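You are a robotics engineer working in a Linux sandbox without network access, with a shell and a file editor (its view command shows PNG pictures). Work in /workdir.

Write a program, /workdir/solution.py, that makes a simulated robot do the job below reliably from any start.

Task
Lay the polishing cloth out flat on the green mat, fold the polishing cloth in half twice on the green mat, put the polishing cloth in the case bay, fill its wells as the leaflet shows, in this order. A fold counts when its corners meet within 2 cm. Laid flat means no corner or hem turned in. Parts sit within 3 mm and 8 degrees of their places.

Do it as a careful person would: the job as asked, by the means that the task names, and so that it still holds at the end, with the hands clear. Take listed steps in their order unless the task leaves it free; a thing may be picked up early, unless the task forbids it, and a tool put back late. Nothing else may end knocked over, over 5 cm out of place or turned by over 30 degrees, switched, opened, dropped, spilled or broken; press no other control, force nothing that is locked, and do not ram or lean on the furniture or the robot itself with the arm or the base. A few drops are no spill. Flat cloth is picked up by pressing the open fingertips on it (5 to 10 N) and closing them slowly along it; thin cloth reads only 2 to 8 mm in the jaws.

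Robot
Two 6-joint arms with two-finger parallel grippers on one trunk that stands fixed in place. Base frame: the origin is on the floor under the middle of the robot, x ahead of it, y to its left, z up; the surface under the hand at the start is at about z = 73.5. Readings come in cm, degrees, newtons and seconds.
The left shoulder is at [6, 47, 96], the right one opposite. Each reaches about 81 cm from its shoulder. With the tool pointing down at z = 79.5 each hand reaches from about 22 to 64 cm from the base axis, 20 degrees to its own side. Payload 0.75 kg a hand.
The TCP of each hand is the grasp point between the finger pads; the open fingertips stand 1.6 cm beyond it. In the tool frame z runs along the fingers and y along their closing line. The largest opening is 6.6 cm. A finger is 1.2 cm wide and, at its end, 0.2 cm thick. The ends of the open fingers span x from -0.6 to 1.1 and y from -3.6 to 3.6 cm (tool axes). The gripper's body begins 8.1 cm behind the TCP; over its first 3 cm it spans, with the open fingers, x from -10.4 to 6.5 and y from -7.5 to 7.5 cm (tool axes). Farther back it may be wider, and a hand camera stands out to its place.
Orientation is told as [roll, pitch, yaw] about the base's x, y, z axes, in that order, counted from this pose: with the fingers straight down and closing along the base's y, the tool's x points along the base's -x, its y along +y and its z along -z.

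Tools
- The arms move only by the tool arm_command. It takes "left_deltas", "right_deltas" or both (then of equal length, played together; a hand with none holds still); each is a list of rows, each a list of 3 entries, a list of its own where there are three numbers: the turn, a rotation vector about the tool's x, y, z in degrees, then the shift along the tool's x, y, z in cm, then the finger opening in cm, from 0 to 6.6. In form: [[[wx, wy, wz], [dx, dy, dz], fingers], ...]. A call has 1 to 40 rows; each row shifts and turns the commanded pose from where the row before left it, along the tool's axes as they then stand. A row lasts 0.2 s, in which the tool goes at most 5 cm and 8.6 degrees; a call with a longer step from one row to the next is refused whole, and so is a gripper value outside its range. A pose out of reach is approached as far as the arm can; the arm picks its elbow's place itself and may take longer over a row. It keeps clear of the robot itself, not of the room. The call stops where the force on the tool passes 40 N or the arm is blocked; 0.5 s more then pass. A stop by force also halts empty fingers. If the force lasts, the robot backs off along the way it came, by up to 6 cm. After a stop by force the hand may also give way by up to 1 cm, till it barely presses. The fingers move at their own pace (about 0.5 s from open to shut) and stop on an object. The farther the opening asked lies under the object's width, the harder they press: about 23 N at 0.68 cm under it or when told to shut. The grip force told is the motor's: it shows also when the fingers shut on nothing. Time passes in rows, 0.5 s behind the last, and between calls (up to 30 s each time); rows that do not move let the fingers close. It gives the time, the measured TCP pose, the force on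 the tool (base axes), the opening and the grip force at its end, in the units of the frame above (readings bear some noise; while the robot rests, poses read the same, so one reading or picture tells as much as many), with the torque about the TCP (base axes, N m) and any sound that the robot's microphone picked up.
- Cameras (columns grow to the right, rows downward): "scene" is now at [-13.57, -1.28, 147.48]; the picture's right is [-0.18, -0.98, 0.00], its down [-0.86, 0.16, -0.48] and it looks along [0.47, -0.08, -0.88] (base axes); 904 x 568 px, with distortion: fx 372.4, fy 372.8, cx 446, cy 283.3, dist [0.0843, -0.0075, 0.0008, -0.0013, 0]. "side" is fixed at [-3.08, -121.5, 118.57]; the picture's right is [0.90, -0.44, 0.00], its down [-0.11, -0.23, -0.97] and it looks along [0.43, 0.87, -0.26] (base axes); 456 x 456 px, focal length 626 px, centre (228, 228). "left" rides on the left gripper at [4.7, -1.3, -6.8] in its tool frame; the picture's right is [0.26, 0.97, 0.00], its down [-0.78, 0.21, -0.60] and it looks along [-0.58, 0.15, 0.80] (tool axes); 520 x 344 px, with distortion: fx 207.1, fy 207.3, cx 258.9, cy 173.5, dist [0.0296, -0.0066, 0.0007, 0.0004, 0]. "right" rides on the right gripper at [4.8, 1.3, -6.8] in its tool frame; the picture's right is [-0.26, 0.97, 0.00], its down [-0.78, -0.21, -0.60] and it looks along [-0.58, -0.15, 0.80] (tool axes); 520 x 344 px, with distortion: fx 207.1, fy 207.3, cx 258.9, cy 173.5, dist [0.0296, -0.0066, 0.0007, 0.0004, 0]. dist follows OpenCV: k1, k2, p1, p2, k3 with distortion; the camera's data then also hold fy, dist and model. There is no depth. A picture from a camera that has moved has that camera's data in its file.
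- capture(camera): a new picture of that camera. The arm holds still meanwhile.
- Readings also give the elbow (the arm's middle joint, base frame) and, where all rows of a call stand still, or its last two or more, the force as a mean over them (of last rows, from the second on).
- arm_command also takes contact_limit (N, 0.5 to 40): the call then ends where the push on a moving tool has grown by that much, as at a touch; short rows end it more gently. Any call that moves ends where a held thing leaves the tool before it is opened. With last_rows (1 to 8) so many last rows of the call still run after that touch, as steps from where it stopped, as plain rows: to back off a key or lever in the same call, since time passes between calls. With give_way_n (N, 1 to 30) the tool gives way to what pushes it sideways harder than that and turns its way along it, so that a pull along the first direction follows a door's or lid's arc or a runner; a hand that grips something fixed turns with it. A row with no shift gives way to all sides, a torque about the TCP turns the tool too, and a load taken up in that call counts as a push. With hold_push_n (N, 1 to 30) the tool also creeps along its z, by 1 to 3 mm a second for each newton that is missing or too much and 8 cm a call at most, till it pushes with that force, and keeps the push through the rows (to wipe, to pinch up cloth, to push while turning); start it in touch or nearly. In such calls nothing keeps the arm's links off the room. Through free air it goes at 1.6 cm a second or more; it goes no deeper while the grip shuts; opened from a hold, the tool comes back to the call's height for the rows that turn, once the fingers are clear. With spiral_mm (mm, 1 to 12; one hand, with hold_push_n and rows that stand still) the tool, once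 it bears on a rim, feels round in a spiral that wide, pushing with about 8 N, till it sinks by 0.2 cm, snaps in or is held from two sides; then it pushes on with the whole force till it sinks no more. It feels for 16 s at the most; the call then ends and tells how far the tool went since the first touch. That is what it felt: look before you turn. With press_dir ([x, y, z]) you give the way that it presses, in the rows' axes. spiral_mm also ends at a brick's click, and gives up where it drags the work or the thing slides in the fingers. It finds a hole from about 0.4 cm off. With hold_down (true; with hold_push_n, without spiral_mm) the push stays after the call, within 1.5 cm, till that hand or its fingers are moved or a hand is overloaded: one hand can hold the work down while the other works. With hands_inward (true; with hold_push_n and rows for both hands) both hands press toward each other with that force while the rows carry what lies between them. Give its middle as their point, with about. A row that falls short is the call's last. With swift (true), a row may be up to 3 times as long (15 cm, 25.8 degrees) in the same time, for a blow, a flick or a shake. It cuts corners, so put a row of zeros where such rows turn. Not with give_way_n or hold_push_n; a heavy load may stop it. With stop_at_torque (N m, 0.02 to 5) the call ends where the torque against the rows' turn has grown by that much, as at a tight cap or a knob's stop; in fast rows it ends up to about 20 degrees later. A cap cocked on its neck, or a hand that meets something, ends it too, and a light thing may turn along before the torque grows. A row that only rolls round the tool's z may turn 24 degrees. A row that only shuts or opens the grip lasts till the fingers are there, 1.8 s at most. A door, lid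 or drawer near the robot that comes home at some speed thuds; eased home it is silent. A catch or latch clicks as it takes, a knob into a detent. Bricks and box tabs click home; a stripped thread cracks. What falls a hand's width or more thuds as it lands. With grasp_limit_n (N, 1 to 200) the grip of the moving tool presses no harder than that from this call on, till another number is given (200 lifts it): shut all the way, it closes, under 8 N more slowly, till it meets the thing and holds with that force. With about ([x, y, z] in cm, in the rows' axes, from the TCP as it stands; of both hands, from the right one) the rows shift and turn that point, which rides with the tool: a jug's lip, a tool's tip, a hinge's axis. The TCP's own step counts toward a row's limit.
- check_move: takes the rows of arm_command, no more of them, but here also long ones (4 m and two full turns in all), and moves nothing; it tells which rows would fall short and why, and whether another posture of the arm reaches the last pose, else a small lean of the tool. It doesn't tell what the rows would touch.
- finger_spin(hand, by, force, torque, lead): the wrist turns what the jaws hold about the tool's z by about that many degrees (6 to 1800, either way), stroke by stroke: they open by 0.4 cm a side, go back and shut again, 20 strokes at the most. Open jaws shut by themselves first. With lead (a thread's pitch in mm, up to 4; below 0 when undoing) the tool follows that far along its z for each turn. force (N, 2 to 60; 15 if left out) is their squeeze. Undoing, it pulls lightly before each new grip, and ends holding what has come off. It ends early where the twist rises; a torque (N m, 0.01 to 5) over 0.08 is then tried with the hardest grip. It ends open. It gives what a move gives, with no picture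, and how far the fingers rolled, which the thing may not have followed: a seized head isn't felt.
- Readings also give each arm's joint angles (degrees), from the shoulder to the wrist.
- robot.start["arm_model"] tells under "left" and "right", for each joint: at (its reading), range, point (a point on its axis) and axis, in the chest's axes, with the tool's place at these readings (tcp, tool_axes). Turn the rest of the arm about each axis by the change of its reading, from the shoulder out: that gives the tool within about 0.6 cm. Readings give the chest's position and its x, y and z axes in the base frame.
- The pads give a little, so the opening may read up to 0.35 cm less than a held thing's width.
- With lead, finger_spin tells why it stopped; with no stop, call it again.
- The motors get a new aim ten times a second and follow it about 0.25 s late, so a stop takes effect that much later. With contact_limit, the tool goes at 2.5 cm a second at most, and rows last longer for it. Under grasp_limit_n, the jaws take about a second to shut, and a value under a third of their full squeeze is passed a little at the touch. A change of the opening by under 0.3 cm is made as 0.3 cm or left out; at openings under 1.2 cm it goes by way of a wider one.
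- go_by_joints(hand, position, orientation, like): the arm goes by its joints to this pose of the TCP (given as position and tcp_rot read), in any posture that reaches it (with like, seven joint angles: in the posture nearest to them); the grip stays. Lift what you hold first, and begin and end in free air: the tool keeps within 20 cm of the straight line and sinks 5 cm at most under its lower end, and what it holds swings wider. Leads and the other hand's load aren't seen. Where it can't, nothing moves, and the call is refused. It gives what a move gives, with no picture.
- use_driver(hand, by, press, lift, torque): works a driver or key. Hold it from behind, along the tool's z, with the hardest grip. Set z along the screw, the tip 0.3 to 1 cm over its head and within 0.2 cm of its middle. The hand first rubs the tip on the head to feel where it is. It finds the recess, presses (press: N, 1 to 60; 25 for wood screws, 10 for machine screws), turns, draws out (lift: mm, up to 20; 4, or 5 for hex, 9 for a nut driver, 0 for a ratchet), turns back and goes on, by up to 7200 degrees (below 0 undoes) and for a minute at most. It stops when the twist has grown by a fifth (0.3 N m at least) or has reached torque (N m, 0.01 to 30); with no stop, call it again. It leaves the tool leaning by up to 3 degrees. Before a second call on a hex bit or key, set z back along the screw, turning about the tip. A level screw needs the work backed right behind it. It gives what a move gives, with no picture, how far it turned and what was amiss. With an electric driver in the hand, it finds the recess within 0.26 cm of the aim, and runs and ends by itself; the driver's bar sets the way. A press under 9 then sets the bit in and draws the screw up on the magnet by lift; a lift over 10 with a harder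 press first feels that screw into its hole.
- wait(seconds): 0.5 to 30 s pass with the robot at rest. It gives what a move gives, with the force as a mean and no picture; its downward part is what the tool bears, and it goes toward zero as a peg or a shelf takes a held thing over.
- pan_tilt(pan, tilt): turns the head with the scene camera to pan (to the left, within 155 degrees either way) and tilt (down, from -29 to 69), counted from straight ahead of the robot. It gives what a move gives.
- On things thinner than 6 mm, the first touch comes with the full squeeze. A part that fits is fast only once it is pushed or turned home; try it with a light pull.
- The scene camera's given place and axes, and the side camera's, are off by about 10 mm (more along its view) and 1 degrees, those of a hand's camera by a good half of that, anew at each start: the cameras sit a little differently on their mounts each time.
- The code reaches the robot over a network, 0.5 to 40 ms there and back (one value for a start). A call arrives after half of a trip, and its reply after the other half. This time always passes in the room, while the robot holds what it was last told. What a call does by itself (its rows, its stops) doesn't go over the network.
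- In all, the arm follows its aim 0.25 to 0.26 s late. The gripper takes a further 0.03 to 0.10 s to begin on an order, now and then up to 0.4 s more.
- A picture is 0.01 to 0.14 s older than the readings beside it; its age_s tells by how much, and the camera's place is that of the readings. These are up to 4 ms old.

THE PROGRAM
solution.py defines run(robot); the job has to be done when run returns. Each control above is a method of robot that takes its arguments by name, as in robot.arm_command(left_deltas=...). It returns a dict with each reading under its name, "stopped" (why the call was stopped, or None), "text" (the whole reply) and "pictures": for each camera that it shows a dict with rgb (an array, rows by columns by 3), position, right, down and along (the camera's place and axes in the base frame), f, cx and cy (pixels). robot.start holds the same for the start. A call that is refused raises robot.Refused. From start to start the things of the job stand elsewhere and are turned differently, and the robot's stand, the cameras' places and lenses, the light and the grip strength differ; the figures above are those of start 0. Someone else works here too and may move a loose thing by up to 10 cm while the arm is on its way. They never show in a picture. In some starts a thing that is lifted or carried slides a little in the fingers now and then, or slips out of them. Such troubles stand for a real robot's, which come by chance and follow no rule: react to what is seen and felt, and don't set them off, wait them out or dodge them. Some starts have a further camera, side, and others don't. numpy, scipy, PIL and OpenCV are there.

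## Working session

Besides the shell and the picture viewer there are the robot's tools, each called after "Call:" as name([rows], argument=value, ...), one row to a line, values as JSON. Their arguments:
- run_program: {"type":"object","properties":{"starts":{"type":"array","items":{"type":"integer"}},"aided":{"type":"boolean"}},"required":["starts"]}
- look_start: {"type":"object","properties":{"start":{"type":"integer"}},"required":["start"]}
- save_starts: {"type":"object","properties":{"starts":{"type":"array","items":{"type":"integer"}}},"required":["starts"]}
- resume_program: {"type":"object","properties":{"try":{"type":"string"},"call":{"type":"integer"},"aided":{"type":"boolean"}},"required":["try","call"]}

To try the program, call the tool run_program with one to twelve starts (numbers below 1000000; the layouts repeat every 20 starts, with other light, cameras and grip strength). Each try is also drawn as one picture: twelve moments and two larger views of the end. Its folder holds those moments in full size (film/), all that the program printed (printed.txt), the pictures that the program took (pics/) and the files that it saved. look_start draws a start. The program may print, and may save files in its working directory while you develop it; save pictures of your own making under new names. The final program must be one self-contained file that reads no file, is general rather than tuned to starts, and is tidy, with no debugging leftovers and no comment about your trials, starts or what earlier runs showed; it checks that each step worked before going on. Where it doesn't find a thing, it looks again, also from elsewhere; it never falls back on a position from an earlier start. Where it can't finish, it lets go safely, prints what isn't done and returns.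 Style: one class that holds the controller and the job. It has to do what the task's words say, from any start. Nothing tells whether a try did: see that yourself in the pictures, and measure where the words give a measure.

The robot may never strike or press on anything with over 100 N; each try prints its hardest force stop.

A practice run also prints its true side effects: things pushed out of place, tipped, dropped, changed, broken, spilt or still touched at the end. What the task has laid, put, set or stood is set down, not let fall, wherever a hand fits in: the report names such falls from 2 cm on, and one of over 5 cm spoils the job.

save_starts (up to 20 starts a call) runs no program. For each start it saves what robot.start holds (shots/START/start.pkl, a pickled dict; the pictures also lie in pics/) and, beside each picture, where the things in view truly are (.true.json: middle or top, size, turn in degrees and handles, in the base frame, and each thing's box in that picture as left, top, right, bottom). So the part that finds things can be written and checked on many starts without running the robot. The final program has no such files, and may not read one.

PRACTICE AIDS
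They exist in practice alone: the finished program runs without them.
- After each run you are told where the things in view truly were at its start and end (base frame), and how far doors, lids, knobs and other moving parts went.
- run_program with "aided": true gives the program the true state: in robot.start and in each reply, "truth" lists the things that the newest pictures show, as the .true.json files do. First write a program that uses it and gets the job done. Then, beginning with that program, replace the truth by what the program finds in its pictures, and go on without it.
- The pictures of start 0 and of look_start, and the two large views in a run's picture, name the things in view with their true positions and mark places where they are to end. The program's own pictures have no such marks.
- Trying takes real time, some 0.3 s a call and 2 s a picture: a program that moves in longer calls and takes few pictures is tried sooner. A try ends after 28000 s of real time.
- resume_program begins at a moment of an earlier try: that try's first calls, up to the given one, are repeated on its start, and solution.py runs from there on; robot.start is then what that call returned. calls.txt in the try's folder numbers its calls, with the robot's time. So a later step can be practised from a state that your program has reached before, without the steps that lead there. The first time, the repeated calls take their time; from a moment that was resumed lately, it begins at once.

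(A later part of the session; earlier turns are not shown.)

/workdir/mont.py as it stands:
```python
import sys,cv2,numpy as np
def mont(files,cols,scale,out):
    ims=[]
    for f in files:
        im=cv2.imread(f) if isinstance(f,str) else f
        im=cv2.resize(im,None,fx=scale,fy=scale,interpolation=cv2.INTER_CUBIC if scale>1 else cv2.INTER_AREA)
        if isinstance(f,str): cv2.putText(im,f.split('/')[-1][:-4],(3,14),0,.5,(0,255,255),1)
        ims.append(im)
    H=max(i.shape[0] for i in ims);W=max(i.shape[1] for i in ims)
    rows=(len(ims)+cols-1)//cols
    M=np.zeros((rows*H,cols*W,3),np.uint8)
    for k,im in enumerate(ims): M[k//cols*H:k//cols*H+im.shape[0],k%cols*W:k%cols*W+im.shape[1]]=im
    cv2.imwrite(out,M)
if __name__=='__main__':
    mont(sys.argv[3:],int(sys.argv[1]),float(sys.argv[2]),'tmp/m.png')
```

```bash
cd /workdir; cat dev.py solution.py; cat tmp/ed.py; cat sq.py tw.py; ls runs | tail -30
```

```text
import glob,sys,time,pickle
_src=''.join(open(f).read() for f in sorted(glob.glob('/workdir/src/[0-9]*.py')))
exec(compile(_src,'/workdir/tmp/all.py','exec'))
try: open('/workdir/tmp/all.py','w').write(_src)
except OSError: pass
np.set_printoptions(precision=2,suppress=True,linewidth=200)
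def rpy(R): return Rotation.from_matrix(R@TOOL_DOWN).as_euler('xyz',degrees=True)
import builtins
def print(*a,**k):
    with open('log.txt','a') as f: builtins.print(*a,**k,file=f)
class Spy:
    """Robot wrapper that keeps the truth and prints stops."""
    def __init__(s,robot):
        s.r=robot; s.start=robot.start; s.Refused=robot.Refused; s.truth=robot.start.get('truth'); s.n=0; s.clock=0
    def __getattr__(s,name):
        def call(**kw):
            r=getattr(s.r,name)(**kw); s.n+=1; s.clock=r.get('clock',s.clock)
            if name=='capture' and 'truth' in r: s.truth=r['truth']
            if r.get('stopped'): print(f'  [{s.n}] STOP',r['stopped'][:160])
            if name=='arm_command':
                for l in r['text'].split('\n'):
                    if not l.startswith(('left_','right_','clock','chest','head','left joints allow','right joints allow','truth','stops so far')) and not r.get('stopped') and l.strip(): print(f'  [{s.n}] TEXT',l[:250])
            return r
        return call
class Dev(Job):
    def __init__(s,robot):
        super().__init__(Spy(robot)); s.k=0
    def thing(s,name):
        for t in s.robot.truth or []:
            if t['name']==name: return t
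    def show(s,h,tag=''):
        r=s.reading; p,R=s.pose(h); a,B=s.aim(h)
        print(f"[{s.robot.n}] {tag} t={r['clock']} {h} aim {a} {rpy(B).round()} off {p-a} F {r[h+'_ft_force']} op {r[h+'_opening']} gf {r[h+'_grip_force']}")
    def offset(s):
        t=s.thing('green mat'); return s.mat-np.array(t['top']) if t else np.zeros(3)
    def corners(s):
        t=s.thing('polishing cloth'); return t and np.array(t['own_corners'])+s.offset()
    def topview(s,cam,x0=-26,x1=24,y0=-44,y1=46,res=0.125,z=73.8):
        X=np.stack(np.meshgrid(np.arange(x1,x0,-res)+s.mat[0],np.arange(y1,y0,-res)+s.mat[1],[z],indexing='ij'),-1)[:,:,0]
        im=np.clip(s.sample(cam['rgb'],s.project(cam,X)),0,255).astype(np.uint8)[...,::-1].copy()
        return im,lambda p:(int((s.mat[1]+y1-p[1])/res),int((s.mat[0]+x1-p[0])/res))
    def snap(s,tag,cam=None,marks=()):
        cam=cam or s.look('scene'); im,px=s.topview(cam); c=s.corners(); t=s.thing('polishing cloth')
        if c is not None:
            for i,p in enumerate(c): cv2.circle(im,px(p),2,(255,0,0),-1); cv2.putText(im,str(i),px(p),0,.5,(255,255,255))
            print(f'[{s.robot.n}] SNAP {s.k} {tag} t={s.robot.clock}',(c-s.mat).round(1).tolist(),'top',t['top_z'],'open',t['lies_open'])
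        for p,d in marks: cv2.circle(im,px(p),5,(0,255,255) if d<1.2 else (0,0,255),1)
        cv2.putText(im,f'{s.k} {tag}',(3,16),0,.6,(0,255,255),2); cv2.imwrite(f'top_{s.k:02d}.png',im)
        pickle.dump((tag,dict(cam,rgb=np.clip(cam['rgb'],0,255).astype(np.uint8)),s.mat,s.mat_axes,c,t),open(f'snap_{s.k:02d}.pkl','wb')); s.k+=1
        pickle.dump(({k:v for k,v in s.__dict__.items() if k!='robot' and not callable(v)},s.robot.n,s.robot.truth),open(f'state_{s.k-1:02d}.pkl','wb'))
        return cam
    @classmethod
    def restore(cls,robot,folder,k):
        s=cls.__new__(cls); d,n,t=pickle.load(open(f'/workdir/runs/{folder}/state_{k:02d}.pkl','rb')); s.__dict__.update(dict(dict(places={},seated=[],case=None,case_axes=np.eye(3),held=None,lean=0,lowest_at=None,true_corner=False),**d)); s.robot=Spy(robot); s.robot.n=n; s.robot.truth=t
        for h in HANDS:
            if norm(s.pose(h)[0]-s.aim(h)[0])>3: s.command[h]=s.read_tcp(h)
        return s
    def setup(s):
        s.park(); assert s.calibrate_head()
        for h in HANDS: assert s.calibrate_arm(h); print(h,s.mount[h][0]-s.told_mount[h][0],[e for _,e in s.arm_errors[h]])
        print('mat',s.mat,rotvec(s.mat_axes),'offset',s.offset(),'head',s.head_error,s.gains)
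    def side(s,tag):
        try: cv2.imwrite(f'side_{tag}.png',np.asarray(s.robot.capture(camera='side')['pictures']['side']['rgb'])[...,::-1])
        except Exception as e: pass
    def trace(s,tag,hands):
        r=s.reading
        print(f"[{s.robot.n}] {tag} t={r['clock']}",*[f"| {h[0]} at {(s.pose(h)[0]-s.mat).round(1)} lag {(s.aim(h)[0]-s.pose(h)[0]).round(1)} yaw {yaw_of(s.pose(h)[1]):.0f} lean {np.degrees(np.arccos(-s.pose(h)[1][2,2])):.0f} F {r[h+'_ft_force']} op {r[h+'_opening']} gf {r[h+'_grip_force']}" for h in hands])
        if tag in ('hang',): s.side(f'{s.robot.n:03d}')
    def see_cloth(s):
        s.park(); cam=s.look('scene'); look=s.look; park=s.park
        s.look=lambda n:cam; s.park=lambda:None
        try: r=super().see_cloth()
        finally: del s.look, s.park
        s.snap('see',cam,[(k['tip'],s.corner_doubt(k)) for k in r['corners']] if r else ())
        if r: print('    area %.0f sides %.1f %.1f over %.1f'%(r['area'],*r['sides'],s.overhang(r)),*[f"| {(k['tip']-s.mat)[:2].round(1)} y{k['yaw']:.0f} a{k['angle']:.0f} b{k['blunt']:.1f} r{k['runs'][0]:.0f},{k['runs'][1]:.0f} d{s.corner_doubt(k):.1f}" for k in r['corners'][:4]])
        return r
    def shot(s,h,tag,centre=None,half=55,zoom=3):
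        """Upright close-up from a hand's camera, saved as cu_NN.png."""
        cam=s.look(h); c=s.project(cam,s.pose(h)[0] if centre is None else centre)
        im=cv2.getRectSubPix(np.clip(255*(cam['rgb']/255)**0.7,0,255).astype(np.uint8),(2*half,2*half),tuple(np.clip(c,0,519).astype(float)))[::-1,::-1,::-1]
        im=cv2.resize(im,(250,250),interpolation=cv2.INTER_CUBIC); cv2.putText(im,tag,(3,14),0,.45,(0,255,255))
        cv2.imwrite(f'cu_{len(glob.glob("cu_*.png")):02d}.png',im)
    def look_away(s):
        s.park(); s.robot.pan_tilt(pan=150,tilt=-20)
def variant():
    import os
    n=len(glob.glob('/workdir/tmp/var_*')); open(f'/workdir/tmp/var_{n}','w').close(); return n
def near(cs,p): return min(cs,key=lambda k:norm((k['tip']-p)[:2]))
def view(s,name,tag,centre,half=14):
    """Crop of half cm round a point from any camera, saved as a close-up."""
    cam=s.camera_of(s.robot.capture(camera=name)['pictures'][name]) if name=='side' else s.look(name)
    c=s.project(cam,centre); n=int(cam['lens'][0,0]*half/((centre-cam['at'])@cam['axes'][:,2]))
    im=cv2.getRectSubPix(np.clip(255*(cam['rgb']/255)**0.8,0,255).astype(np.uint8),(2*n,2*n),tuple(c.astype(float)))[...,::-1]
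    if name in HANDS: im=im[::-1,::-1]
    im=cv2.resize(im,(250,250),interpolation=cv2.INTER_CUBIC); cv2.putText(im,tag,(3,14),0,.45,(0,255,255))
    cv2.imwrite(f'cu_{len(glob.glob("cu_*.png")):02d}.png',im)
def spread(s):
    c=s.corners(); print('SPREAD 3d %.2f 2d %.2f'%(norm(c[:,None]-c[None]).max(),norm((c[:,None]-c[None])[...,:2]).max()))
def truth(s):
    s.robot.capture(camera='scene'); return s.corners()
def save_pic(s,cam,tag):
    pickle.dump((dict(cam,rgb=np.clip(cam['rgb'],0,255).astype(np.uint8)),s.mat,s.mat_axes,s.corners(),s.reading[cam['name']+'_opening'] if cam['name'] in HANDS else 0),open(f'pic_{tag}.pkl','wb'))
def _debug(s,name,tag):
    cam=s.last_camera; im=np.clip(255*(cam['rgb']/255)**0.8,0,255).astype(np.uint8)[...,::-1].copy(); im=cv2.resize(im,None,fx=2,fy=2,interpolation=cv2.INTER_CUBIC)
    dot=lambda P,c:[cv2.circle(im,tuple((q*2+.5).round().astype(int).tolist()),0,c,-1) for q in np.clip(s.project(cam,P),-9,999)]
    for e in s.case_edges(cam): dot(e[0],(0,255,255))
    p,R=s.pose_behind(cam); f,a=p+R@s.held[0],R@s.held[1]; ring=np.array([turn(a*t)@unit(np.cross(a,vec(1,0,0))) for t in range(0,360,10)])
    for z,r,_ in PARTS[name]['rings']: dot(f+a*z+ring*r,(255,0,255))
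    im=im[::-1,::-1][190:,330:730].copy(); cv2.putText(im,name+' '+tag,(3,14),0,.5,(0,255,255)); cv2.imwrite(f'cu_{len(glob.glob("cu_*.png")):02d}.png',im)
    pickle.dump((name,tag,dict(cam,rgb=np.clip(cam['rgb'],0,255).astype(np.uint8)),{k:v for k,v in s.__dict__.items() if k not in('robot','last_camera') and not callable(v)}),open(f'dbg_{len(glob.glob("dbg_*.pkl")):02d}.pkl','wb'))
Dev.debug=_debug
def parts_truth(s):
    s.robot.capture(camera='scene'); c=s.thing('optics care case')
    print('case',c and (c['centre'],c['yaw']),*[(t['name'][:7],(np.array(t['centre'])-(c['centre'] if c else 0))[:2].round(1).tolist(),t['foot_top_z'][0],t['tilt']) for t in s.robot.truth if t['name'] in ('lens spray','dust blower','swab tube','dusting brush','grease pot','colour filter')])
def jac(s,h):
    m=s.robot.start['arm_model'][h]; q=np.array(s.reading[h+'_joint angles'])-m['at']; R=np.eye(3); t=np.zeros(3); cols=[]; p=s.read_tcp(h)[0]-s.robot.start['chest position']
    for i in range(7):
        a=R@np.array(m['axis'][i],float); o=R@np.array(m['point'][i],float)+t
        if i!=2: cols.append(np.r_[np.cross(a,p-o)*np.pi/180,a])
        D=turn(a*q[i]); R=D@R; t=D@(t-o)+o
    return np.array(cols).T
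_play=Job.play
def play(s,rows,**o):
    r=_play(s,rows,**o)
    if getattr(s,'jlog',None) is not None:
        h='right'; p,R=s.read_tcp(h); c,C=s.command[h]; J=jac(s,h)
        s.jlog.append((s.robot.n,np.array(s.reading[h+'_joint angles'])[[0,1,3,4,5,6]],np.linalg.solve(J,np.r_[c-p,rotvec(C@R.T)]),J,p,R,s.reading[h+'_ft_force']))
    return r
Dev.play=play
import os
START=int(os.getcwd().split('start')[-1]) if 'start' in os.getcwd() else 0
def hems(s,tag=''):
    c=s.corners(); c=c[np.argsort([wrap(heading(p-c.mean(0))+45) for p in c])]
    print('HEMS',tag,'near right far left',norm(np.roll(c,-1,0)-c).round(1),'z',(c[:,2]-MAT_Z).round(1),'x',(c[:,0]-s.mat[0]).round(1))
import sys; sys.path.insert(0,'/workdir')
from dev import *
from dev import print
import traceback
def run(robot):
    s=Dev(robot)
    try:
        s.setup(); s.survey(); n=START; lay=s.lay_out; ways=[]
        def lay_out(c,w): ways.append(w); lay(c,w)
        s.lay_out=lay_out
        def flat(sight,d=0):
            if ways and ways[-1]>0:
                hems(s,'R%d area %.0f'%(s.RELEASE,sight['area'])); s.RELEASE=(s.RELEASE+1)%4; ways.append(0)
            return s.robot.clock>430
        s.is_flat=flat; s.RELEASE=n%4
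        s.lay_flat()
    except Exception: print(traceback.format_exc())
    finally: s.held=None; s.look_away()
def sub(p,a,b,n=1):
    p={'H':'src/00_head.py','A':'src/10_arms.py','C':'src/20_cams.py','CS':'src/30_cloth_sight.py','CH':'src/40_cloth_hand.py','FL':'src/45_flat.py','FO':'src/50_fold.py','S':'src/60_parts_sight.py','P':'src/70_parts.py','J':'src/90_job.py'}.get(p,p)
    t=open(p).read(); assert t.count(a)==n,(p,a,t.count(a)); open(p,'w').write(t.replace(a,b))
def put(p,name,text):
    """Replace the method name (with its decorator) by text."""
    import re
    p={'H':'src/00_head.py','A':'src/10_arms.py','C':'src/20_cams.py','CS':'src/30_cloth_sight.py','CH':'src/40_cloth_hand.py','FL':'src/45_flat.py','FO':'src/50_fold.py','S':'src/60_parts_sight.py','P':'src/70_parts.py','J':'src/90_job.py'}.get(p,p)
    t=open(p).read(); m=re.search(r'(    @staticmethod\n)?    def %s\(.*?(?=\n\n    (?:def |@|# -)|\Z)'%name,t,re.S); assert m,name
    new=t[:m.start()]+text.strip('\n')+t[m.end():] if text.strip() else t[:m.start()].rstrip('\n')+t[m.end():]
    open(p,'w').write(new.rstrip('\n')+'\n')
# python3 sq.py run... : one-line story of each run
import sys,re,glob
for r in [x for a in sys.argv[1:] for x in sorted(glob.glob(f'runs/{a}*'))]:
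    out=[]
    for l in open(f'{r}/log.txt'):
        m=re.search(r'SNAP (\d+)',l)
        if m: k=m.group(1)
        for pat,f in ((r'^ +area (\d+)',lambda m:f'#{k}:{m[1]}'),(r'hang ([\d.]+) way (-?\d)',lambda m:f"h{m[1]}{'+' if m[2]=='1' else '-'}"),(r'draw out',lambda m:'D'),
            (r'STOP.*\((\w)\w+ hand\): the (\w+)',lambda m:f'!{m[1]}-{m[2]}'),(r'meet the other',lambda m:'!meet'),(r'Traceback',lambda m:'!!TRACE'),(r'strip at',lambda m:'F1'),(r'square at',lambda m:'F2'),(r'SPREAD 3d ([\d.]+)',lambda m:f'S={m[1]}'),(r'^(CLOTH \w+|FAILED.*|NOTE.*)',lambda m:m[1])):
            m=re.search(pat,l)
            if m and (not out or out[-1]!=f(m)): out.append(f(m))
    print(r.split('start')[1],' '.join(out))
# python3 tw.py cols scale run[:k,k..] ... -> wide top views
import sys,glob,cv2
from mont import mont
ims=[]
for a in sys.argv[3:]:
    r,*k=a.split(':'); f=sorted(glob.glob(f'runs/{r}/top_*.png'))
    if k:
        idx=[]
        for t in k[0].split(','):
            idx+=list(range(int(t.split('_')[0]),int(t.split('_')[1])+1)) if '_' in t else [int(t)]
        f=[f[i] for i in idx if -len(f)<=i<len(f)]
    for x in f:
        im=cv2.imread(x)[25:400,30:540].copy(); cv2.putText(im,r.split('start')[1]+' '+x[-6:-4],(3,24),0,.9,(0,255,255),2); ims.append(im)
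mont(ims,int(sys.argv[1]),float(sys.argv[2]),'tmp/m.png')
069_start32
069_start35
069_start37
070_start0
071_start0
072_start0
073_start0
074_start0
075_start0
076_start0
077_start101
077_start102
077_start103
077_start104
077_start105
077_start108
078_start101
078_start103
078_start104
078_start105
078_start106
078_start108
078_start110
078_start114
079_start101
079_start103
079_start104
079_start105
079_start108
079_start114
```

View /workdir/start0/pics/000_scene.png

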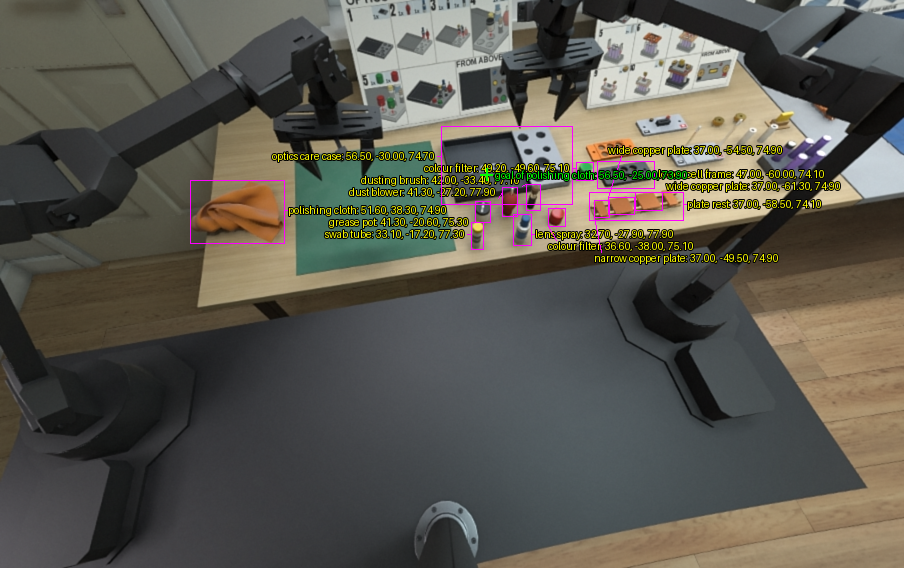

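```bash
cd /workdir; python3 sq.py 077 079; rm -f tmp/m.png; python3 tw.py 5 0.55 079_start101:0_4 079_start103:0_4 079_start104:0_4 079_start105:0_4 079_start108:0_4 079_start114:0_4; ls shots | head -30; cat shots/0/*.true.json 2>/dev/null | head -c 2500
```

```text
101 #0:276 D #1:360 #2:806 #3:834 #4:834 #5:834 #6:834 #7:834 #8:834 #9:834 #10:834 #11:834 #12:834 #13:834 #14:834 #15:834 #16:834 #17:834 F1 #18:434 F2 #19:271 #20:271 D #21:175 D #22:323 #23:801 D #24:256 #25:771 #26:749 #27:707 #28:736 D #29:317 D #30:301 #31:301 D #32:276 D #33:244 D CLOTH False
102 #0:204 D #1:431 #2:828 #3:849 F1 #4:441 !meet F2 #5:251 #6:251 D #7:207 D #8:346 !l-held #9:819 #10:692 #11:872 F1 #12:463 !meet #13:165 !meet #14:215 #15:234 D #16:220 D #17:201 D #18:288 #19:276 D #20:230 #21:335 D #22:275 D #23:259 #24:259 D #25:293 D #26:324 #27:549 D CLOTH False
103 #0:215 D #1:314 D #2:249 !l-force #3:510 D #4:352 #5:352 D #6:312 D #7:245 !l-force #8:292 D #9:267 D #10:276 !l-held #11:341 D #12:343 #13:383 D CLOTH False
104 #0:215 D #1:284 D #2:216 D #3:395 #4:830 F1 #5:478 F2 #6:293 #7:293 D #8:265 #9:299 D #10:277 #11:614 D #12:316 #13:686 #14:602 D #15:335 #16:790 #17:601 D #18:304 D !l-force #19:254 D #20:271 D CLOTH False
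105 #0:251 D #1:449 !l-held #2:594 D #3:475 D #4:348 #5:510 D #6:373 #7:490 D #8:319 D #9:344 #10:407 D #11:300 D #12:260 D #13:292 D !l-force CLOTH False
108 #0:267 D #1:351 #2:815 #3:805 #4:823 #5:828 #6:799 #7:799 #8:827 F1 #9:473 F2 #10:270 #11:270 D #12:175 D #13:283 #14:478 D !l-force D #15:355 D #16:282 #17:810 #18:797 #19:780 #20:728 D #21:336 #22:527 D !l-force #23:265 D #24:304 D CLOTH False
101 #0:276 D #1:364 h27.9- #2:810 h27.1+ #3:747 h27.0- #4:792 h27.3+ #5:792 h27.9- #6:733 D #7:317 h30.1- #8:486 D #9:314 !r-force h25.8- #10:460 D #11:316
103 #0:215 D #1:330 #2:330 D #3:221 h32.9- #4:394 h26.8+ #5:607 h26.6- #6:446 D !l-force #7:250 h21.9- #8:451 h39.6- #9:354 !r-force h27.3- #10:804 !l-held h29.9- #11:773
104 #0:215 D #1:286 h39.7- #2:352 !r-force h26.9+ #3:706 h26.5- #4:800 h27.9+ #5:798 h27.5- #6:775 h28.9- #7:807 h29.3+ #8:874 h29.2- #9:804 !l-held h43.0- #10:183
105 #0:249 D #1:450 h29.9- #2:715 h28.3+ #3:778 h26.7- #4:602 h26.9- #5:719 h27.8+ #6:717 h25.7- #7:510 h28.5+ #8:751 h43.2- #9:312 #10:312
108 #0:267 D #1:346 h27.2- #2:688 D #3:332 h42.6- #4:437 h26.3+ #5:401 h25.3- #6:295 D !l-force #7:220 !r-held h28.4- #8:321 !l-held h24.5- #9:382 #10:382 D #11:266 h32.5- #12:486
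114 #0:232 D #1:318 h27.6- #2:734 h29.9- #3:837 h27.1+ #4:858 h27.7- #5:752 h28.5- #6:846 D #7:310 h28.6- #8:578 !l-held h29.3- #9:199 D #10:285
0
1
10
11
12
13
14
15
16
17
18
19
2
3
4
5
6
7
8
9
```

View /workdir/tmp/m.png

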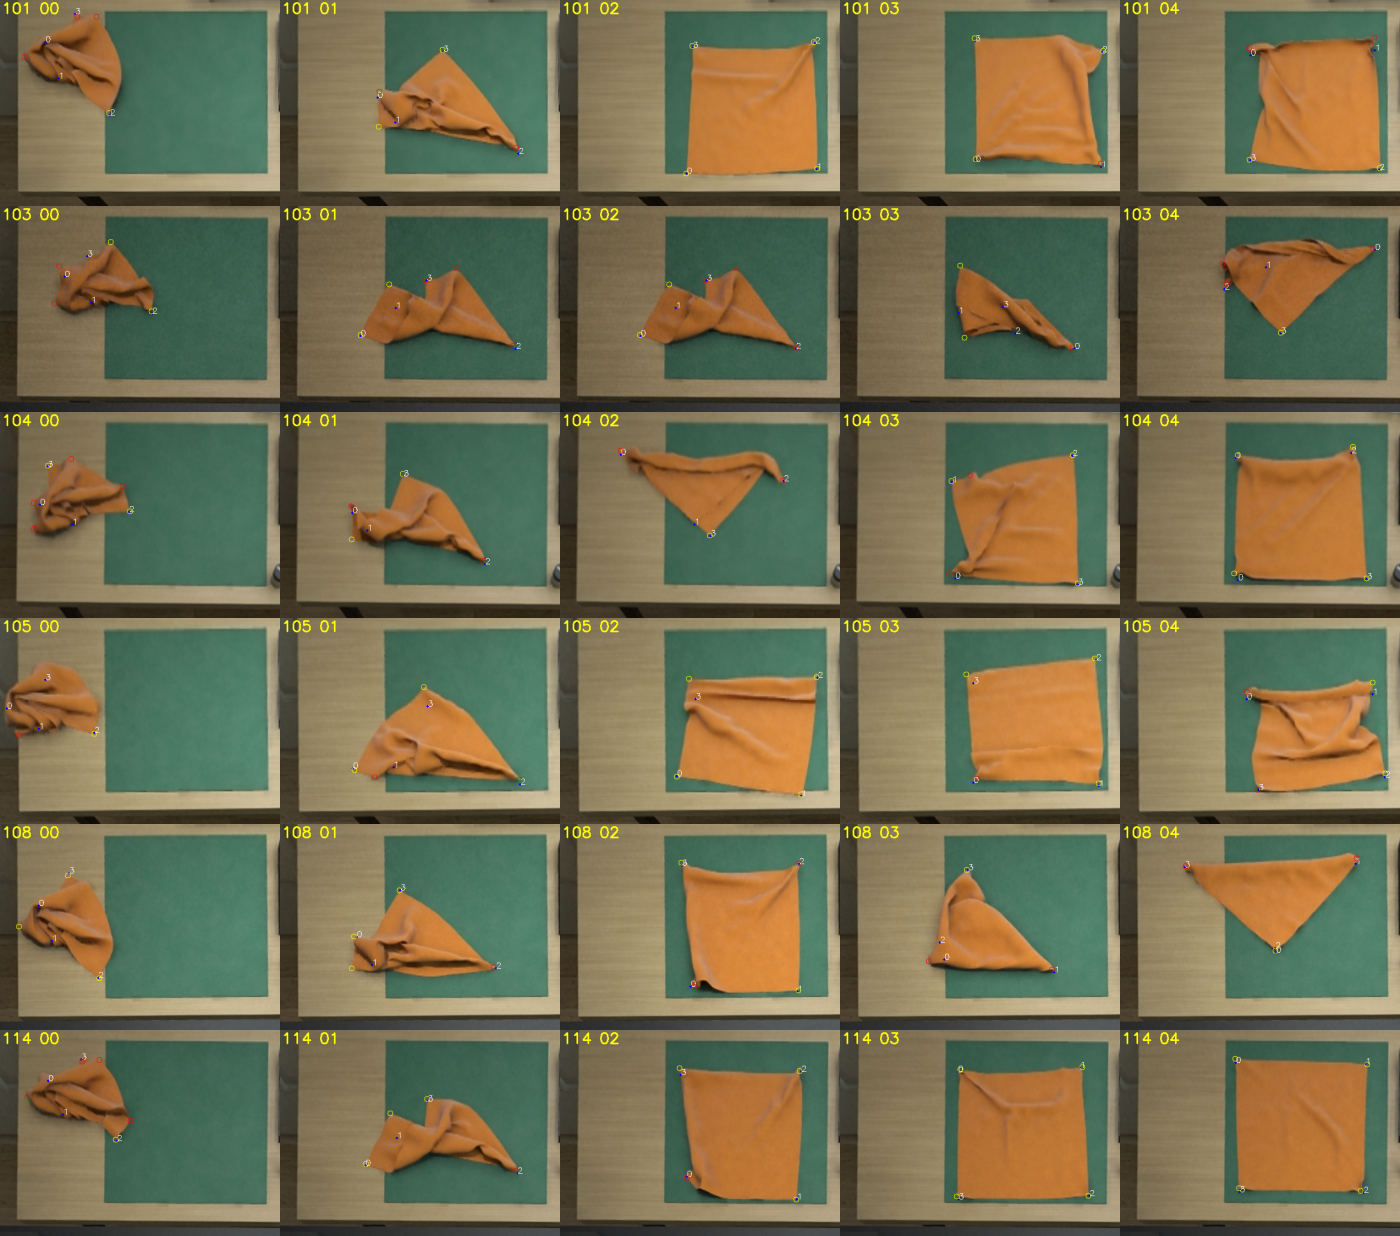

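```bash
cd /workdir; grep -l hold_push runs/*/solution.py | tr '\n' ' '; echo; grep -h "SNAP" runs/079_start114/log.txt runs/079_start101/log.txt | cut -c1-220 | head -14; for r in $(ls -d runs/0[3-6]*| sed 's/_start.*//' | uniq); do f=$(ls -d ${r}_* | head -1); echo "$f $(grep -c . $f/solution.py) $(grep -o 'def [a-z_0-9]*' $f/solution.py | tr '\n' ' ' | sed 's/def //g')"; done
```

```text
runs/003_start0/solution.py 
[19] SNAP 0 see t=26.9 [[9.3, 31.3, 0.6], [1.7, 27.9, -0.1], [-4.3, 15.7, 0.1], [14.2, 23.8, -0.1]] top 78.9 open 0.26
[39] SNAP 1 see t=50.9 [[-9.9, 22.8, -0.1], [-3.7, 15.7, 0.1], [-11.7, -11.7, 0.3], [4.7, 8.7, 0.4]] top 77.4 open 0.39
[70] SNAP 2 see t=92.5 [[-12.4, 13.4, 0.2], [-17.6, -11.6, 0.2], [11.5, -12.5, 0.2], [10.7, 14.8, 0.1]] top 77.2 open 0.84
[106] SNAP 3 see t=137.1 [[11.5, 15.5, 0.1], [12.3, -12.3, 0.1], [-16.8, -14.4, 0.8], [-17.6, 15.3, 1.0]] top 75.0 open 0.96
[143] SNAP 4 see t=181.3 [[13.4, 16.0, 0.3], [13.2, -13.6, 0.1], [-16.0, -13.0, 1.5], [-15.9, 15.1, 0.8]] top 75.2 open 0.98
[176] SNAP 5 see t=223.8 [[-14.2, 13.2, 0.5], [-16.3, -14.0, 0.1], [12.2, -14.0, 0.4], [8.2, 13.6, 2.0]] top 77.2 open 0.85
[210] SNAP 6 see t=266.8 [[7.4, 14.9, 1.7], [11.5, -13.2, 0.1], [-17.9, -12.8, 0.3], [-14.1, 14.0, 0.1]] top 75.9 open 0.93
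[230] SNAP 7 see t=301.0 [[6.9, 14.9, 1.4], [-11.8, 14.3, 0.1], [-10.9, -11.8, 0.5], [-4.5, 14.3, 3.8]] top 79.1 open 0.34
[264] SNAP 8 see t=344.5 [[-18.0, 11.9, 1.4], [11.0, 14.5, 0.5], [9.8, -13.9, 1.1], [-2.5, -9.6, 0.1]] top 76.2 open 0.64
[297] SNAP 9 see t=396.0 [[-5.1, -14.7, 1.8], [-7.5, -22.7, -0.1], [-18.4, -11.5, 0.9], [-10.1, -14.5, 3.1]] top 77.5 open 0.22
[317] SNAP 10 see t=430.3 [[-1.8, -1.7, 0.8], [-1.4, -2.9, 0.1], [-1.7, 17.2, 0.5], [-6.6, 15.6, 3.0]] top 78.0 open 0.34
[19] SNAP 0 see t=27.4 [[11.3, 31.9, 0.4], [3.1, 28.9, -0.1], [-5.3, 17.3, 0.5], [17.7, 25.2, -0.1]] top 78.9 open 0.32
[37] SNAP 1 see t=50.1 [[-1.3, 20.1, -0.1], [-6.9, 16.1, 0.1], [-14.0, -11.9, 1.4], [9.2, 5.2, 0.1]] top 78.5 open 0.43
[68] SNAP 2 see t=92.2 [[-18.6, 13.5, 0.1], [-17.6, -16.0, 0.2], [11.1, -15.7, 1.0], [10.1, 12.1, 0.1]] top 75.4 open 0.93
runs/030_start0 18 run 
runs/031_start0 18 run 
runs/032_start0 22 run 
runs/033_start0 22 run 
runs/034_start0 29 run 
runs/035_start0 15 run 
runs/036_start0 15 run 
runs/037_start0 14 run 
runs/038_start0 28 run 
runs/039_start0 28 run 
runs/040_start0 29 run 
runs/041_start0 29 run 
runs/042_start0 39 run 
runs/043_start0 39 run 
runs/044_start0 39 run 
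runs/045_start0 26 run 
runs/046_start0 26 run 
runs/047_start0 24 run 
runs/048_start0 29 run rep 
runs/049_start0 29 run rep 
runs/050_start0 6 run 
runs/051_start0 8 run 
runs/052_start0 8 run 
runs/053_start0 8 run 
runs/054_start0 8 run 
runs/055_start0 27 run 
runs/056_start0 27 run 
runs/057_start0 28 run 
runs/058_start0 28 run 
runs/059_start0 28 run 
runs/060_start0 28 run 
runs/061_start0 9 run 
runs/062_start0 9 run 
runs/063_start0 9 run 
runs/064_start0 8 run 
runs/065_start0 8 run 
runs/066_start0 8 run 
runs/067_start0 16 run 
runs/068_start0 19 run pic 
runs/069_start23 19 run pic 
```

```bash
cd /workdir; sed -n 1,60p runs/079_start114/log.txt | cut -c1-330; cat mock.py | head -60
```

```text
left [ 0.2  -0.09  0.5 ] [array([ 0.16, -2.77,  0.1 , -2.97, -1.81,  0.54]), array([-0.45, -2.42,  0.08, -2.89, -1.51,  0.24])]
right [-0.28  0.96 -0.46] [array([-2.45,  0.21,  0.01,  3.95,  0.79, -1.12]), array([-2.41,  0.21, -0.05,  4.01,  0.87, -1.75])]
mat [44.77 14.21 73.7 ] [ 0.    0.   -0.55] offset [-1.23 -1.79  0.  ] head [ 0.   -1.44 -1.13  0.82 -0.36  0.5 ] {'left': array([0.98, 1.  , 0.97]), 'right': array([0.98, 1.  , 0.97]), 'scene': array([1.05, 1.  , 0.95])}
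[17] case 0.99 seen 273 [  5.25 -36.16   2.  ] yaw -0.4 t=25.3
[17] dust blower 0.74 [-16.55 -29.1   -0.2 ] t=25.3
[17] lens spray 0.77 [ -8.99 -31.65  -0.2 ] t=25.3
[17] dusting brush 0.67 [-10.98 -40.13  -0.2 ] t=25.3
[17] swab tube 0.77 [-10.96 -22.47  -0.2 ] t=25.3
[17] grease pot 0.95 [-16.6 -36.5  -0.2] t=25.3
[17] green filter 0.95 [ -9.62 -48.08  -0.2 ] t=25.3
[17] red filter 0.83 [-16.99 -44.42  -0.2 ] t=25.3
[19] SNAP 0 see t=26.9 [[9.3, 31.3, 0.6], [1.7, 27.9, -0.1], [-4.3, 15.7, 0.1], [14.2, 23.8, -0.1]] top 78.9 open 0.26
    area 232 sides 15.5 23.3 over 17.2 | [-4.1 16. ] y1 a81 b0.4 r6,6 d0.9 | [ 5.6 36.1] y-86 a99 b0.5 r5,6 d1.4 | [ 0.3 12.5] y84 a119 b0.4 r17,6 d1.4 | [14.1 19.7] y156 a129 b0.0 r5,8 d2.1
[19] hem None t=26.9
[19] draw out [-4.1 16.   0.1] t=26.9
[34] pinch t=41.3 | l at [-3.9 15.6  1.9] lag [0.6 0.2 0.7] yaw 2 lean 1 F [-0.7, -1.5, -6.2] op 0.13 gf 22.6
[35] dragged t=44.6 | l at [-10.4 -11.7   0.5] lag [-0.4 -0.3 -0.2] yaw 75 lean 0 F [-6.8, 11.4, 2.9] op 0.11 gf 23.5
[39] SNAP 1 see t=50.9 [[-9.9, 22.8, -0.1], [-3.7, 15.7, 0.1], [-11.7, -11.7, 0.3], [4.7, 8.7, 0.4]] top 77.4 open 0.39
    area 318 sides 16.6 34.1 over 3.9 | [-9.6 22.7] y-68 a86 b0.2 r7,13 d0.1 | [5.2 8.9] y-137 a93 b0.2 r7,8 d0.4 | [ 2.  17.2] y-158 a94 b0.4 r14,9 d0.6 | [-11.2 -11.4] y46 a29 b2.2 r18,6 d7.0
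[39] hem (np.float64(4.0), -1) t=50.9
[54] pinch t=66.1 | l at [3.5 8.6 1.5] lag [ 0.5 -0.3  1.1] yaw 43 lean 2 F [-0.2, 0.8, -5.4] op 0.16 gf 23.1 | r at [-11.2 -12.    1. ] lag [-0.1  0.7  1.6] yaw 48 lean 2 F [4.1, 5.4, -5.8] op 0.13 gf 23.3
[64] hang 27.6 way -1 t=78.3 | l at [-11.7  15.1  33. ] lag [ 0.7  2.  -0. ] yaw 43 lean 26 F [5.4, -17.3, 2.3] op 0.16 gf 23.4 | r at [-12.2 -12.8  32.2] lag [ 1.2 -1.4  0.8] yaw 136 lean 25 F [9.8, 26.7, 6.0] op 0.16 gf 23.4
[66] laid t=82.5 | l at [10.3 14.2  0.6] lag [ 0.7  1.5 -0.3] yaw 44 lean 1 F [-13.4, 1.3, 2.8] op 0.15 gf 23.2 | r at [ 10.1 -11.9   0.7] lag [ 0.9 -0.8 -0.4] yaw 136 lean 40 F [-5.4, -2.8, 3.0] op 0.13 gf 23.0
[70] SNAP 2 see t=92.5 [[-12.4, 13.4, 0.2], [-17.6, -11.6, 0.2], [11.5, -12.5, 0.2], [10.7, 14.8, 0.1]] top 77.2 open 0.84
    area 734 sides 27.7 29.7 over -0.9 | [ 11.5 -12.2] y144 a86 b0.2 r7,15 d0.1 | [-17.7 -11.5] y43 a95 b0.3 r32,21 d0.3 | [12.2 15.1] y-133 a77 b0.4 r32,32 d0.6 | [-12.8  13.4] y-80 a117 b0.2 r4,1 d2.8
[70] hem (np.float64(4.4), -1) t=92.5
[86] pinch t=108.5 | l at [-12.6  12.7   2.2] lag [0.3 0.  0.4] yaw -106 lean 1 F [-1.3, 0.0, -5.1] op 0.13 gf 22.3 | r at [-17.  -11.4   1.1] lag [0.1 0.7 1.5] yaw 43 lean 2 F [0.1, -2.0, -4.4] op 0.16 gf 22.6
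[100] hang 29.9 way -1 t=123.3 | l at [-11.6  16.4  33.1] lag [ 0.6  1.7 -0.1] yaw -137 lean 26 F [6.3, -13.1, 3.8] op 0.12 gf 23.0 | r at [-12.3 -13.7  32.2] lag [ 1.3 -1.5  0.8] yaw 136 lean 25 F [7.7, 24.5, 5.1] op 0.23 gf 22.7
[102] laid t=127.5 | l at [10.4 15.9  0.7] lag [ 0.6  1.3 -0.4] yaw -136 lean 1 F [-12.2, 1.1, 4.5] op 0.11 gf 22.9 | r at [  9.8 -12.    1. ] lag [ 1.2 -1.5 -0.7] yaw 136 lean 38 F [-1.9, 2.1, 3.5] op 0.16 gf 23.2
[106] SNAP 3 see t=137.1 [[11.5, 15.5, 0.1], [12.3, -12.3, 0.1], [-16.8, -14.4, 0.8], [-17.6, 15.3, 1.0]] top 75.0 open 0.96
    area 837 sides 29.7 29.9 over -0.9 | [-16.8 -14.2] y49 a93 b0.3 r31,30 d0.2 | [11.8 15. ] y-140 a88 b0.4 r30,20 d0.2 | [-16.9  15.7] y-50 a99 b0.2 r8,31 d0.4 | [ 12.4 -12.8] y136 a86 b0.5 r31,32 d0.5
[106] hem (np.float64(0.3), 1) t=137.1
[123] pinch t=153.4 | l at [-16.9  14.4   2.3] lag [0.3 0.3 0.3] yaw -48 lean 0 F [-0.7, -2.2, -5.9] op 0.09 gf 23.1 | r at [-16.3 -13.5   1.6] lag [0.1 0.2 1. ] yaw 48 lean 1 F [4.8, 14.0, -5.2] op 0.18 gf 23.0
[132] hang 27.1 way 1 t=163.6 | l at [ 2.4 14.7 32.6] lag [0.6 2.1 0.4] yaw -47 lean 25 F [9.8, -11.2, 2.9] op 0.11 gf 23.0 | r at [  1.6 -12.6  32.4] lag [ 1.4 -1.2  0.6] yaw 46 lean 41 F [-8.6, -6.0, -6.0] op 0.18 gf 23.3
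[134] laid t=168.8 | l at [-15.3  15.1   1. ] lag [-0.7  0.3 -0.7] yaw -45 lean 2 F [1.9, 0.1, 3.1] op 0.07 gf 23.0 | r at [-16.1 -12.4   0.5] lag [ 0.1 -0.1 -0.2] yaw 45 lean 0 F [-5.4, -16.8, 3.1] op 0.2 gf 23.3
[138] pressed t=171.6 | l at [-15.6  15.1   0.1] lag [-0.3  0.3 -0.6] yaw -45 lean 1 F [-5.0, 4.5, 10.6] op 0.07 gf 23.6 | r at [-16.  -12.2   0. ] lag [ 0.  -0.2 -1.1] yaw 45 lean 1 F [-6.3, -13.6, 10.8] op 0.2 gf 22.9
[140] stroked t=175.6 | l at [-16.6  16.4   0.1] lag [-1.4  1.1 -0.7] yaw -44 lean 3 F [10.2, -7.6, 3.7] op 3.0 gf 0.1 | r at [-16.5 -13.7   0.1] lag [-1.7 -0.9 -1.1] yaw 44 lean 2 F [10.3, 15.5, 5.0] op 2.97 gf 0.1
[143] SNAP 4 see t=181.3 [[13.4, 16.0, 0.3], [13.2, -13.6, 0.1], [-16.0, -13.0, 1.5], [-15.9, 15.1, 0.8]] top 75.2 open 0.98
    area 858 sides 29.7 29.9 over -2.4 | [ 13.1 -13.9] y130 a93 b0.4 r30,32 d0.4 | [-15.1  15.2] y-46 a102 b0.1 r15,30 d0.6 | [14.4 16.1] y-136 a83 b0.5 r32,32 d0.6 | [-15.7 -12.5] y40 a104 b0.1 r8,29 d0.7
HEMS R2 area 858 near right far left [28.1 29.2 29.6 29.3] z [0.8 1.5 0.1 0.3] x [-15.9 -16.   13.2  13.4]
[143] hem (np.float64(1.2), -1) t=181.3
[160] pinch t=197.4 | l at [-14.8  13.9   2.6] lag [ 0.1  0.4 -0. ] yaw -46 lean 0 F [3.7, -3.9, -5.3] op 0.16 gf 23.3 | r at [-14.9 -12.    1.6] lag [-0.2  0.3  1. ] yaw 38 lean 1 F [8.5, 18.8, -5.2] op 0.2 gf 22.5
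[170] hang 27.7 way -1 t=209.6 | l at [-11.7  15.4  33.1] lag [ 0.7  1.8 -0.1] yaw -137 lean 26 F [6.0, -15.4, 3.0] op 0.16 gf 22.7 | r at [-12.5 -12.6  32.3] lag [ 1.5 -1.6  0.7] yaw 136 lean 25 F [6.7, 22.6, 4.1] op 0.23 gf 23.1
[172] laid t=214.1 | l at [10.1 14.3  0.5] lag [ 0.9  1.4 -0.2] yaw -136 lean 1 F [-12.3, 2.5, 3.2] op 0.13 gf 22.6 | r at [ 10.2 -11.6   0.9] lag [ 0.8 -1.2 -0.6] yaw 136 lean 40 F [1.1, 4.4, 2.0] op 0.2 gf 22.5
[176] SNAP 5 see t=223.8 [[-14.2, 13.2, 0.5], [-16.3, -14.0, 0.1], [12.2, -14.0, 0.4], [8.2, 13.6, 2.0]] top 77.2 open 0.85
    area 752 sides 28.6 29.6 over -1.4 | [-16.3 -14. ] y48 a91 b0.4 r32,21 d0.4 | [11.7 14.4] y-123 a80 b0.4 r8,12 d0.6 | [ 13.2 -14.3] y143 a75 b0.8 r6,11 d1.8 | [-14.3  13.2] y-75 a62 b0.4 r15,1 d2.5
[176] hem (np.float64(3.1), -1) t=223.8
[193] pinch t=240.1 | l at [-14.5  12.7   2.2] lag [ 0.4 -0.1  0.4] yaw -92 lean 1 F [-0.6, -0.8, -6.3] op 0.21 gf 22.9 | r at [-15.7 -13.5   1.7] lag [0.1 0.3 0.9] yaw 48 lean 1 F [8.1, 17.5, -4.6] op 0.15 gf 23.1
[204] hang 28.5 way -1 t=252.7 | l at [-11.8  15.7  33.1] lag [ 0.8  1.8 -0.1] yaw -137 lean 26 F [5.5, -16.0, 3.4] op 0.24 gf 22.9 | r at [-12.5 -13.   32.3] lag [ 1.5 -1.5  0.7] yaw 136 lean 25 F [7.8, 27.0, 4.6] op 0.12 gf 22.9
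[206] laid t=257.2 | l at [10.1 14.6  0.2] lag [0.9 1.5 0.1] yaw -136 lean 1 F [-13.5, 0.9, 4.8] op 0.18 gf 22.2 | r at [  9.7 -11.9   0.6] lag [ 1.3 -1.3 -0.3] yaw 136 lean 38 F [-15.2, -11.6, 5.3] op 0.12 gf 23.5
[210] SNAP 6 see t=266.8 [[7.4, 14.9, 1.7], [11.5, -13.2, 0.1], [-17.9, -12.8, 0.3], [-14.1, 14.0, 0.1]] top 75.9 open 0.93
    area 846 sides 29.8 30.2 over -0.6 | [ 11.4 -13.3] y132 a90 b0.3 r29,32 d0.1 | [-18.  -12.8] y42 a90 b0.4 r31,30 d0.4 | [11.7 14.8] y-137 a93 b0.6 r29,30 d1.0
[210] hem (np.float64(10.8), -1) t=266.8
[210] draw out [-18.01 -12.83   0.1 ] t=266.8
[224] pinch t=283.2 | l at [-17.3 -11.    1.5] lag [-0.2 -0.4  1.1] yaw -136 lean 1 F [3.1, -5.4, -5.6] op 0.13 gf 22.7
[226] dragged t=292.0 | l at [-10.3 -11.5   0.4] lag [-0.5 -0.5 -0.1] yaw -108 lean 0 F [-7.0, 11.4, 3.6] op 0.13 gf 23.1
[230] SNAP 7 see t=301.0 [[6.9, 14.9, 1.4], [-11.8, 14.3, 0.1], [-10.9, -11.8, 0.5], [-4.5, 14.3, 3.8]] top 79.1 open 0.34
    area 310 sides 18.3 32.2 over -0.8 | [-6.9 17.9] y-71 a91 b0.2 r4,5 d1.0 | [-11.5  14.3] y-35 a95 b0.2 r7,4 d1.0 | [-10.4 -11.5] y65 a60 b0.4 r6,5 d1.9 | [10. 14.] y-144 a74 b1.0 r7,5 d2.8
[230] hem (np.float64(2.4), -1) t=301.0
[246] pinch t=316.9 | l at [-11.1  13.8   2.1] lag [ 0.3 -0.1  0.5] yaw -39 lean 1 F [0.7, -1.1, -6.2] op 0.16 gf 23.0 | r at [-10.4 -11.    1. ] lag [0.4 0.6 1.6] yaw 70 lean 6 F [0.2, -1.8, -5.4] op 0.23 gf 22.9
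"""Smoke-test robot: ideal arms, pictures made from saved scene snapshots. usage: Mock(run, state, [snap indices]); job = mock_job(...)"""
import pickle,os,numpy as np,cv2
import dev
from dev import *
from builtins import print
class Refused(Exception): pass
class Mock:
    Refused=Refused
    def __init__(s,run,snaps,job):
        s.snaps=[pickle.load(open(f'/workdir/runs/{run}/snap_{k:02d}.pkl','rb')) for k in snaps]; s.i=0; s.job=job
        s.start=pickle.load(open('/workdir/shots/0/start.pkl','rb')); s.cmd={h:job.read_tcp(h) for h in HANDS}; s.op={h:OPEN for h in HANDS}; s.t=0; s.n=0
        s.hand={h:job.camera_of(s.start['pictures'][h]) for h in HANDS}; s.held={h:0.2 for h in HANDS}
    def read(s):
        s.n+=1; r={'clock':round(s.t,1),'stopped':None,'text':'','pictures':{}}
        if s.n>4000: raise RuntimeError('endless')
        for h in HANDS:
            p,R=s.cmd[h]; tip=s.job.true_pose(h,p+R@TIP,R)[0]; d=max(0,MAT_Z+0.1-tip[2]); p=p+UP*d
            o=HANDS[h=='left']; gap=s.cmd[h][0]-s.cmd[o][0]
            if s.op[h]==0==s.op[o] and norm(gap)>28: p=p-unit(gap)*(norm(gap)-28)/2
            r[h+'_position']=p.tolist(); r[h+'_tcp_rot']=rpy(R).tolist(); r[h+'_ft_force']=[0,0,round(12*d,1)]; r[h+'_opening']=max(s.op[h],s.held[h]); r[h+'_grip_force']=0; r[h+'_joint angles']=[0]*7
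        return r
    def arm_command(s,**k):
        for h in HANDS:
            rows=k.get(h+'_deltas',[]); assert len(rows)<=40
            for w,d,o in rows:
                assert norm(np.array(d))<=5.001 and norm(np.array(w))<=8.6 and 0<=o<=6.6,(w,d,o)
                p,R=s.cmd[h]; s.cmd[h]=(p+R@d,R@turn(w))
                if s.op[h]==0 and o>0 and (h=='right' or s.op['right']>0): s.i=min(s.i+1,len(s.snaps)-1)
                s.op[h]=o
        s.t+=1; return s.read()
    def check_move(s,**k): return dict(s.read(),text='all rows reach')
    def pan_tilt(s,**k): return s.read()
    def wait(s,**k): return s.read()
    def capture(s,camera):
        tag,cam,mat,_,c,t=s.snaps[s.i]; J=s.job
        if camera=='scene': k=dict(cam); k=dict(k,at=k['at']-J.head_error[:3],axes=turn(-J.head_error[3:])@k['axes']); rgb=cam['rgb']
        elif camera=='side': raise Refused()
        else:
            r=s.read(); p=np.array(r[camera+'_position']); R=s.cmd[camera][1]; tip=p+R@TIP; k=dict(s.hand[camera],name=camera)
            true=J.mounted(k,J.true_pose(camera,tip,R)); y,x=np.mgrid[:344,:520]
            P=J.on_plane(true,np.c_[x.ravel(),y.ravel()],73.8); rgb=J.sample(cam['rgb'].astype(np.float32),J.project(cam,P).reshape(344,520,2))
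            o,A=J.told_mount[camera]; k=dict(k,at=tip+R@o,axes=R@A)
        L=k['lens']; r=s.read(); r['truth']=[t,{'name':'green mat','top':J.mat.tolist()}] if t else []
        if t and c is not None: r['truth'][0]=dict(t,own_corners=c.tolist())
        r['pictures']={camera:dict(rgb=rgb/J.gains[camera],position=k['at'],right=k['axes'][:,0],down=k['axes'][:,1],along=k['axes'][:,2],f=L[0,0],fy=L[1,1],cx=L[0,2],cy=L[1,2],dist=k['dist'])}
        return r
def mock_job(run,snaps):
    class R: start=pickle.load(open('/workdir/shots/0/start.pkl','rb')); Refused=Refused
    fresh=Dev(R); s=Dev.restore(R,run,snaps[0]); s.__dict__=dict(fresh.__dict__,**s.__dict__); s.let_go_at=[]; s.k=0
    s.robot=Spy(Mock(run,snaps,s)); s.setup=lambda:None
    os.makedirs('/workdir/tmp/mock',exist_ok=True); os.chdir('/workdir/tmp/mock'); os.system('rm -f /workdir/tmp/mock/*'); return s
if __name__=='__main__':
    import sys
    run,snaps=sys.argv[1],[int(k) for k in sys.argv[2].split(',')]
    s=mock_job(run,snaps); ns={}; exec(open('/workdir/solution.py').read(),ns); ns['Dev']=lambda robot:s; ns['run'](None)
    log=open('log.txt').read(); print(s.robot.n,'calls;',len(log.splitlines()),'lines'); print(log[log.index('Traceback'):][-900:] if 'Traceback' in log else 'no traceback')
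```

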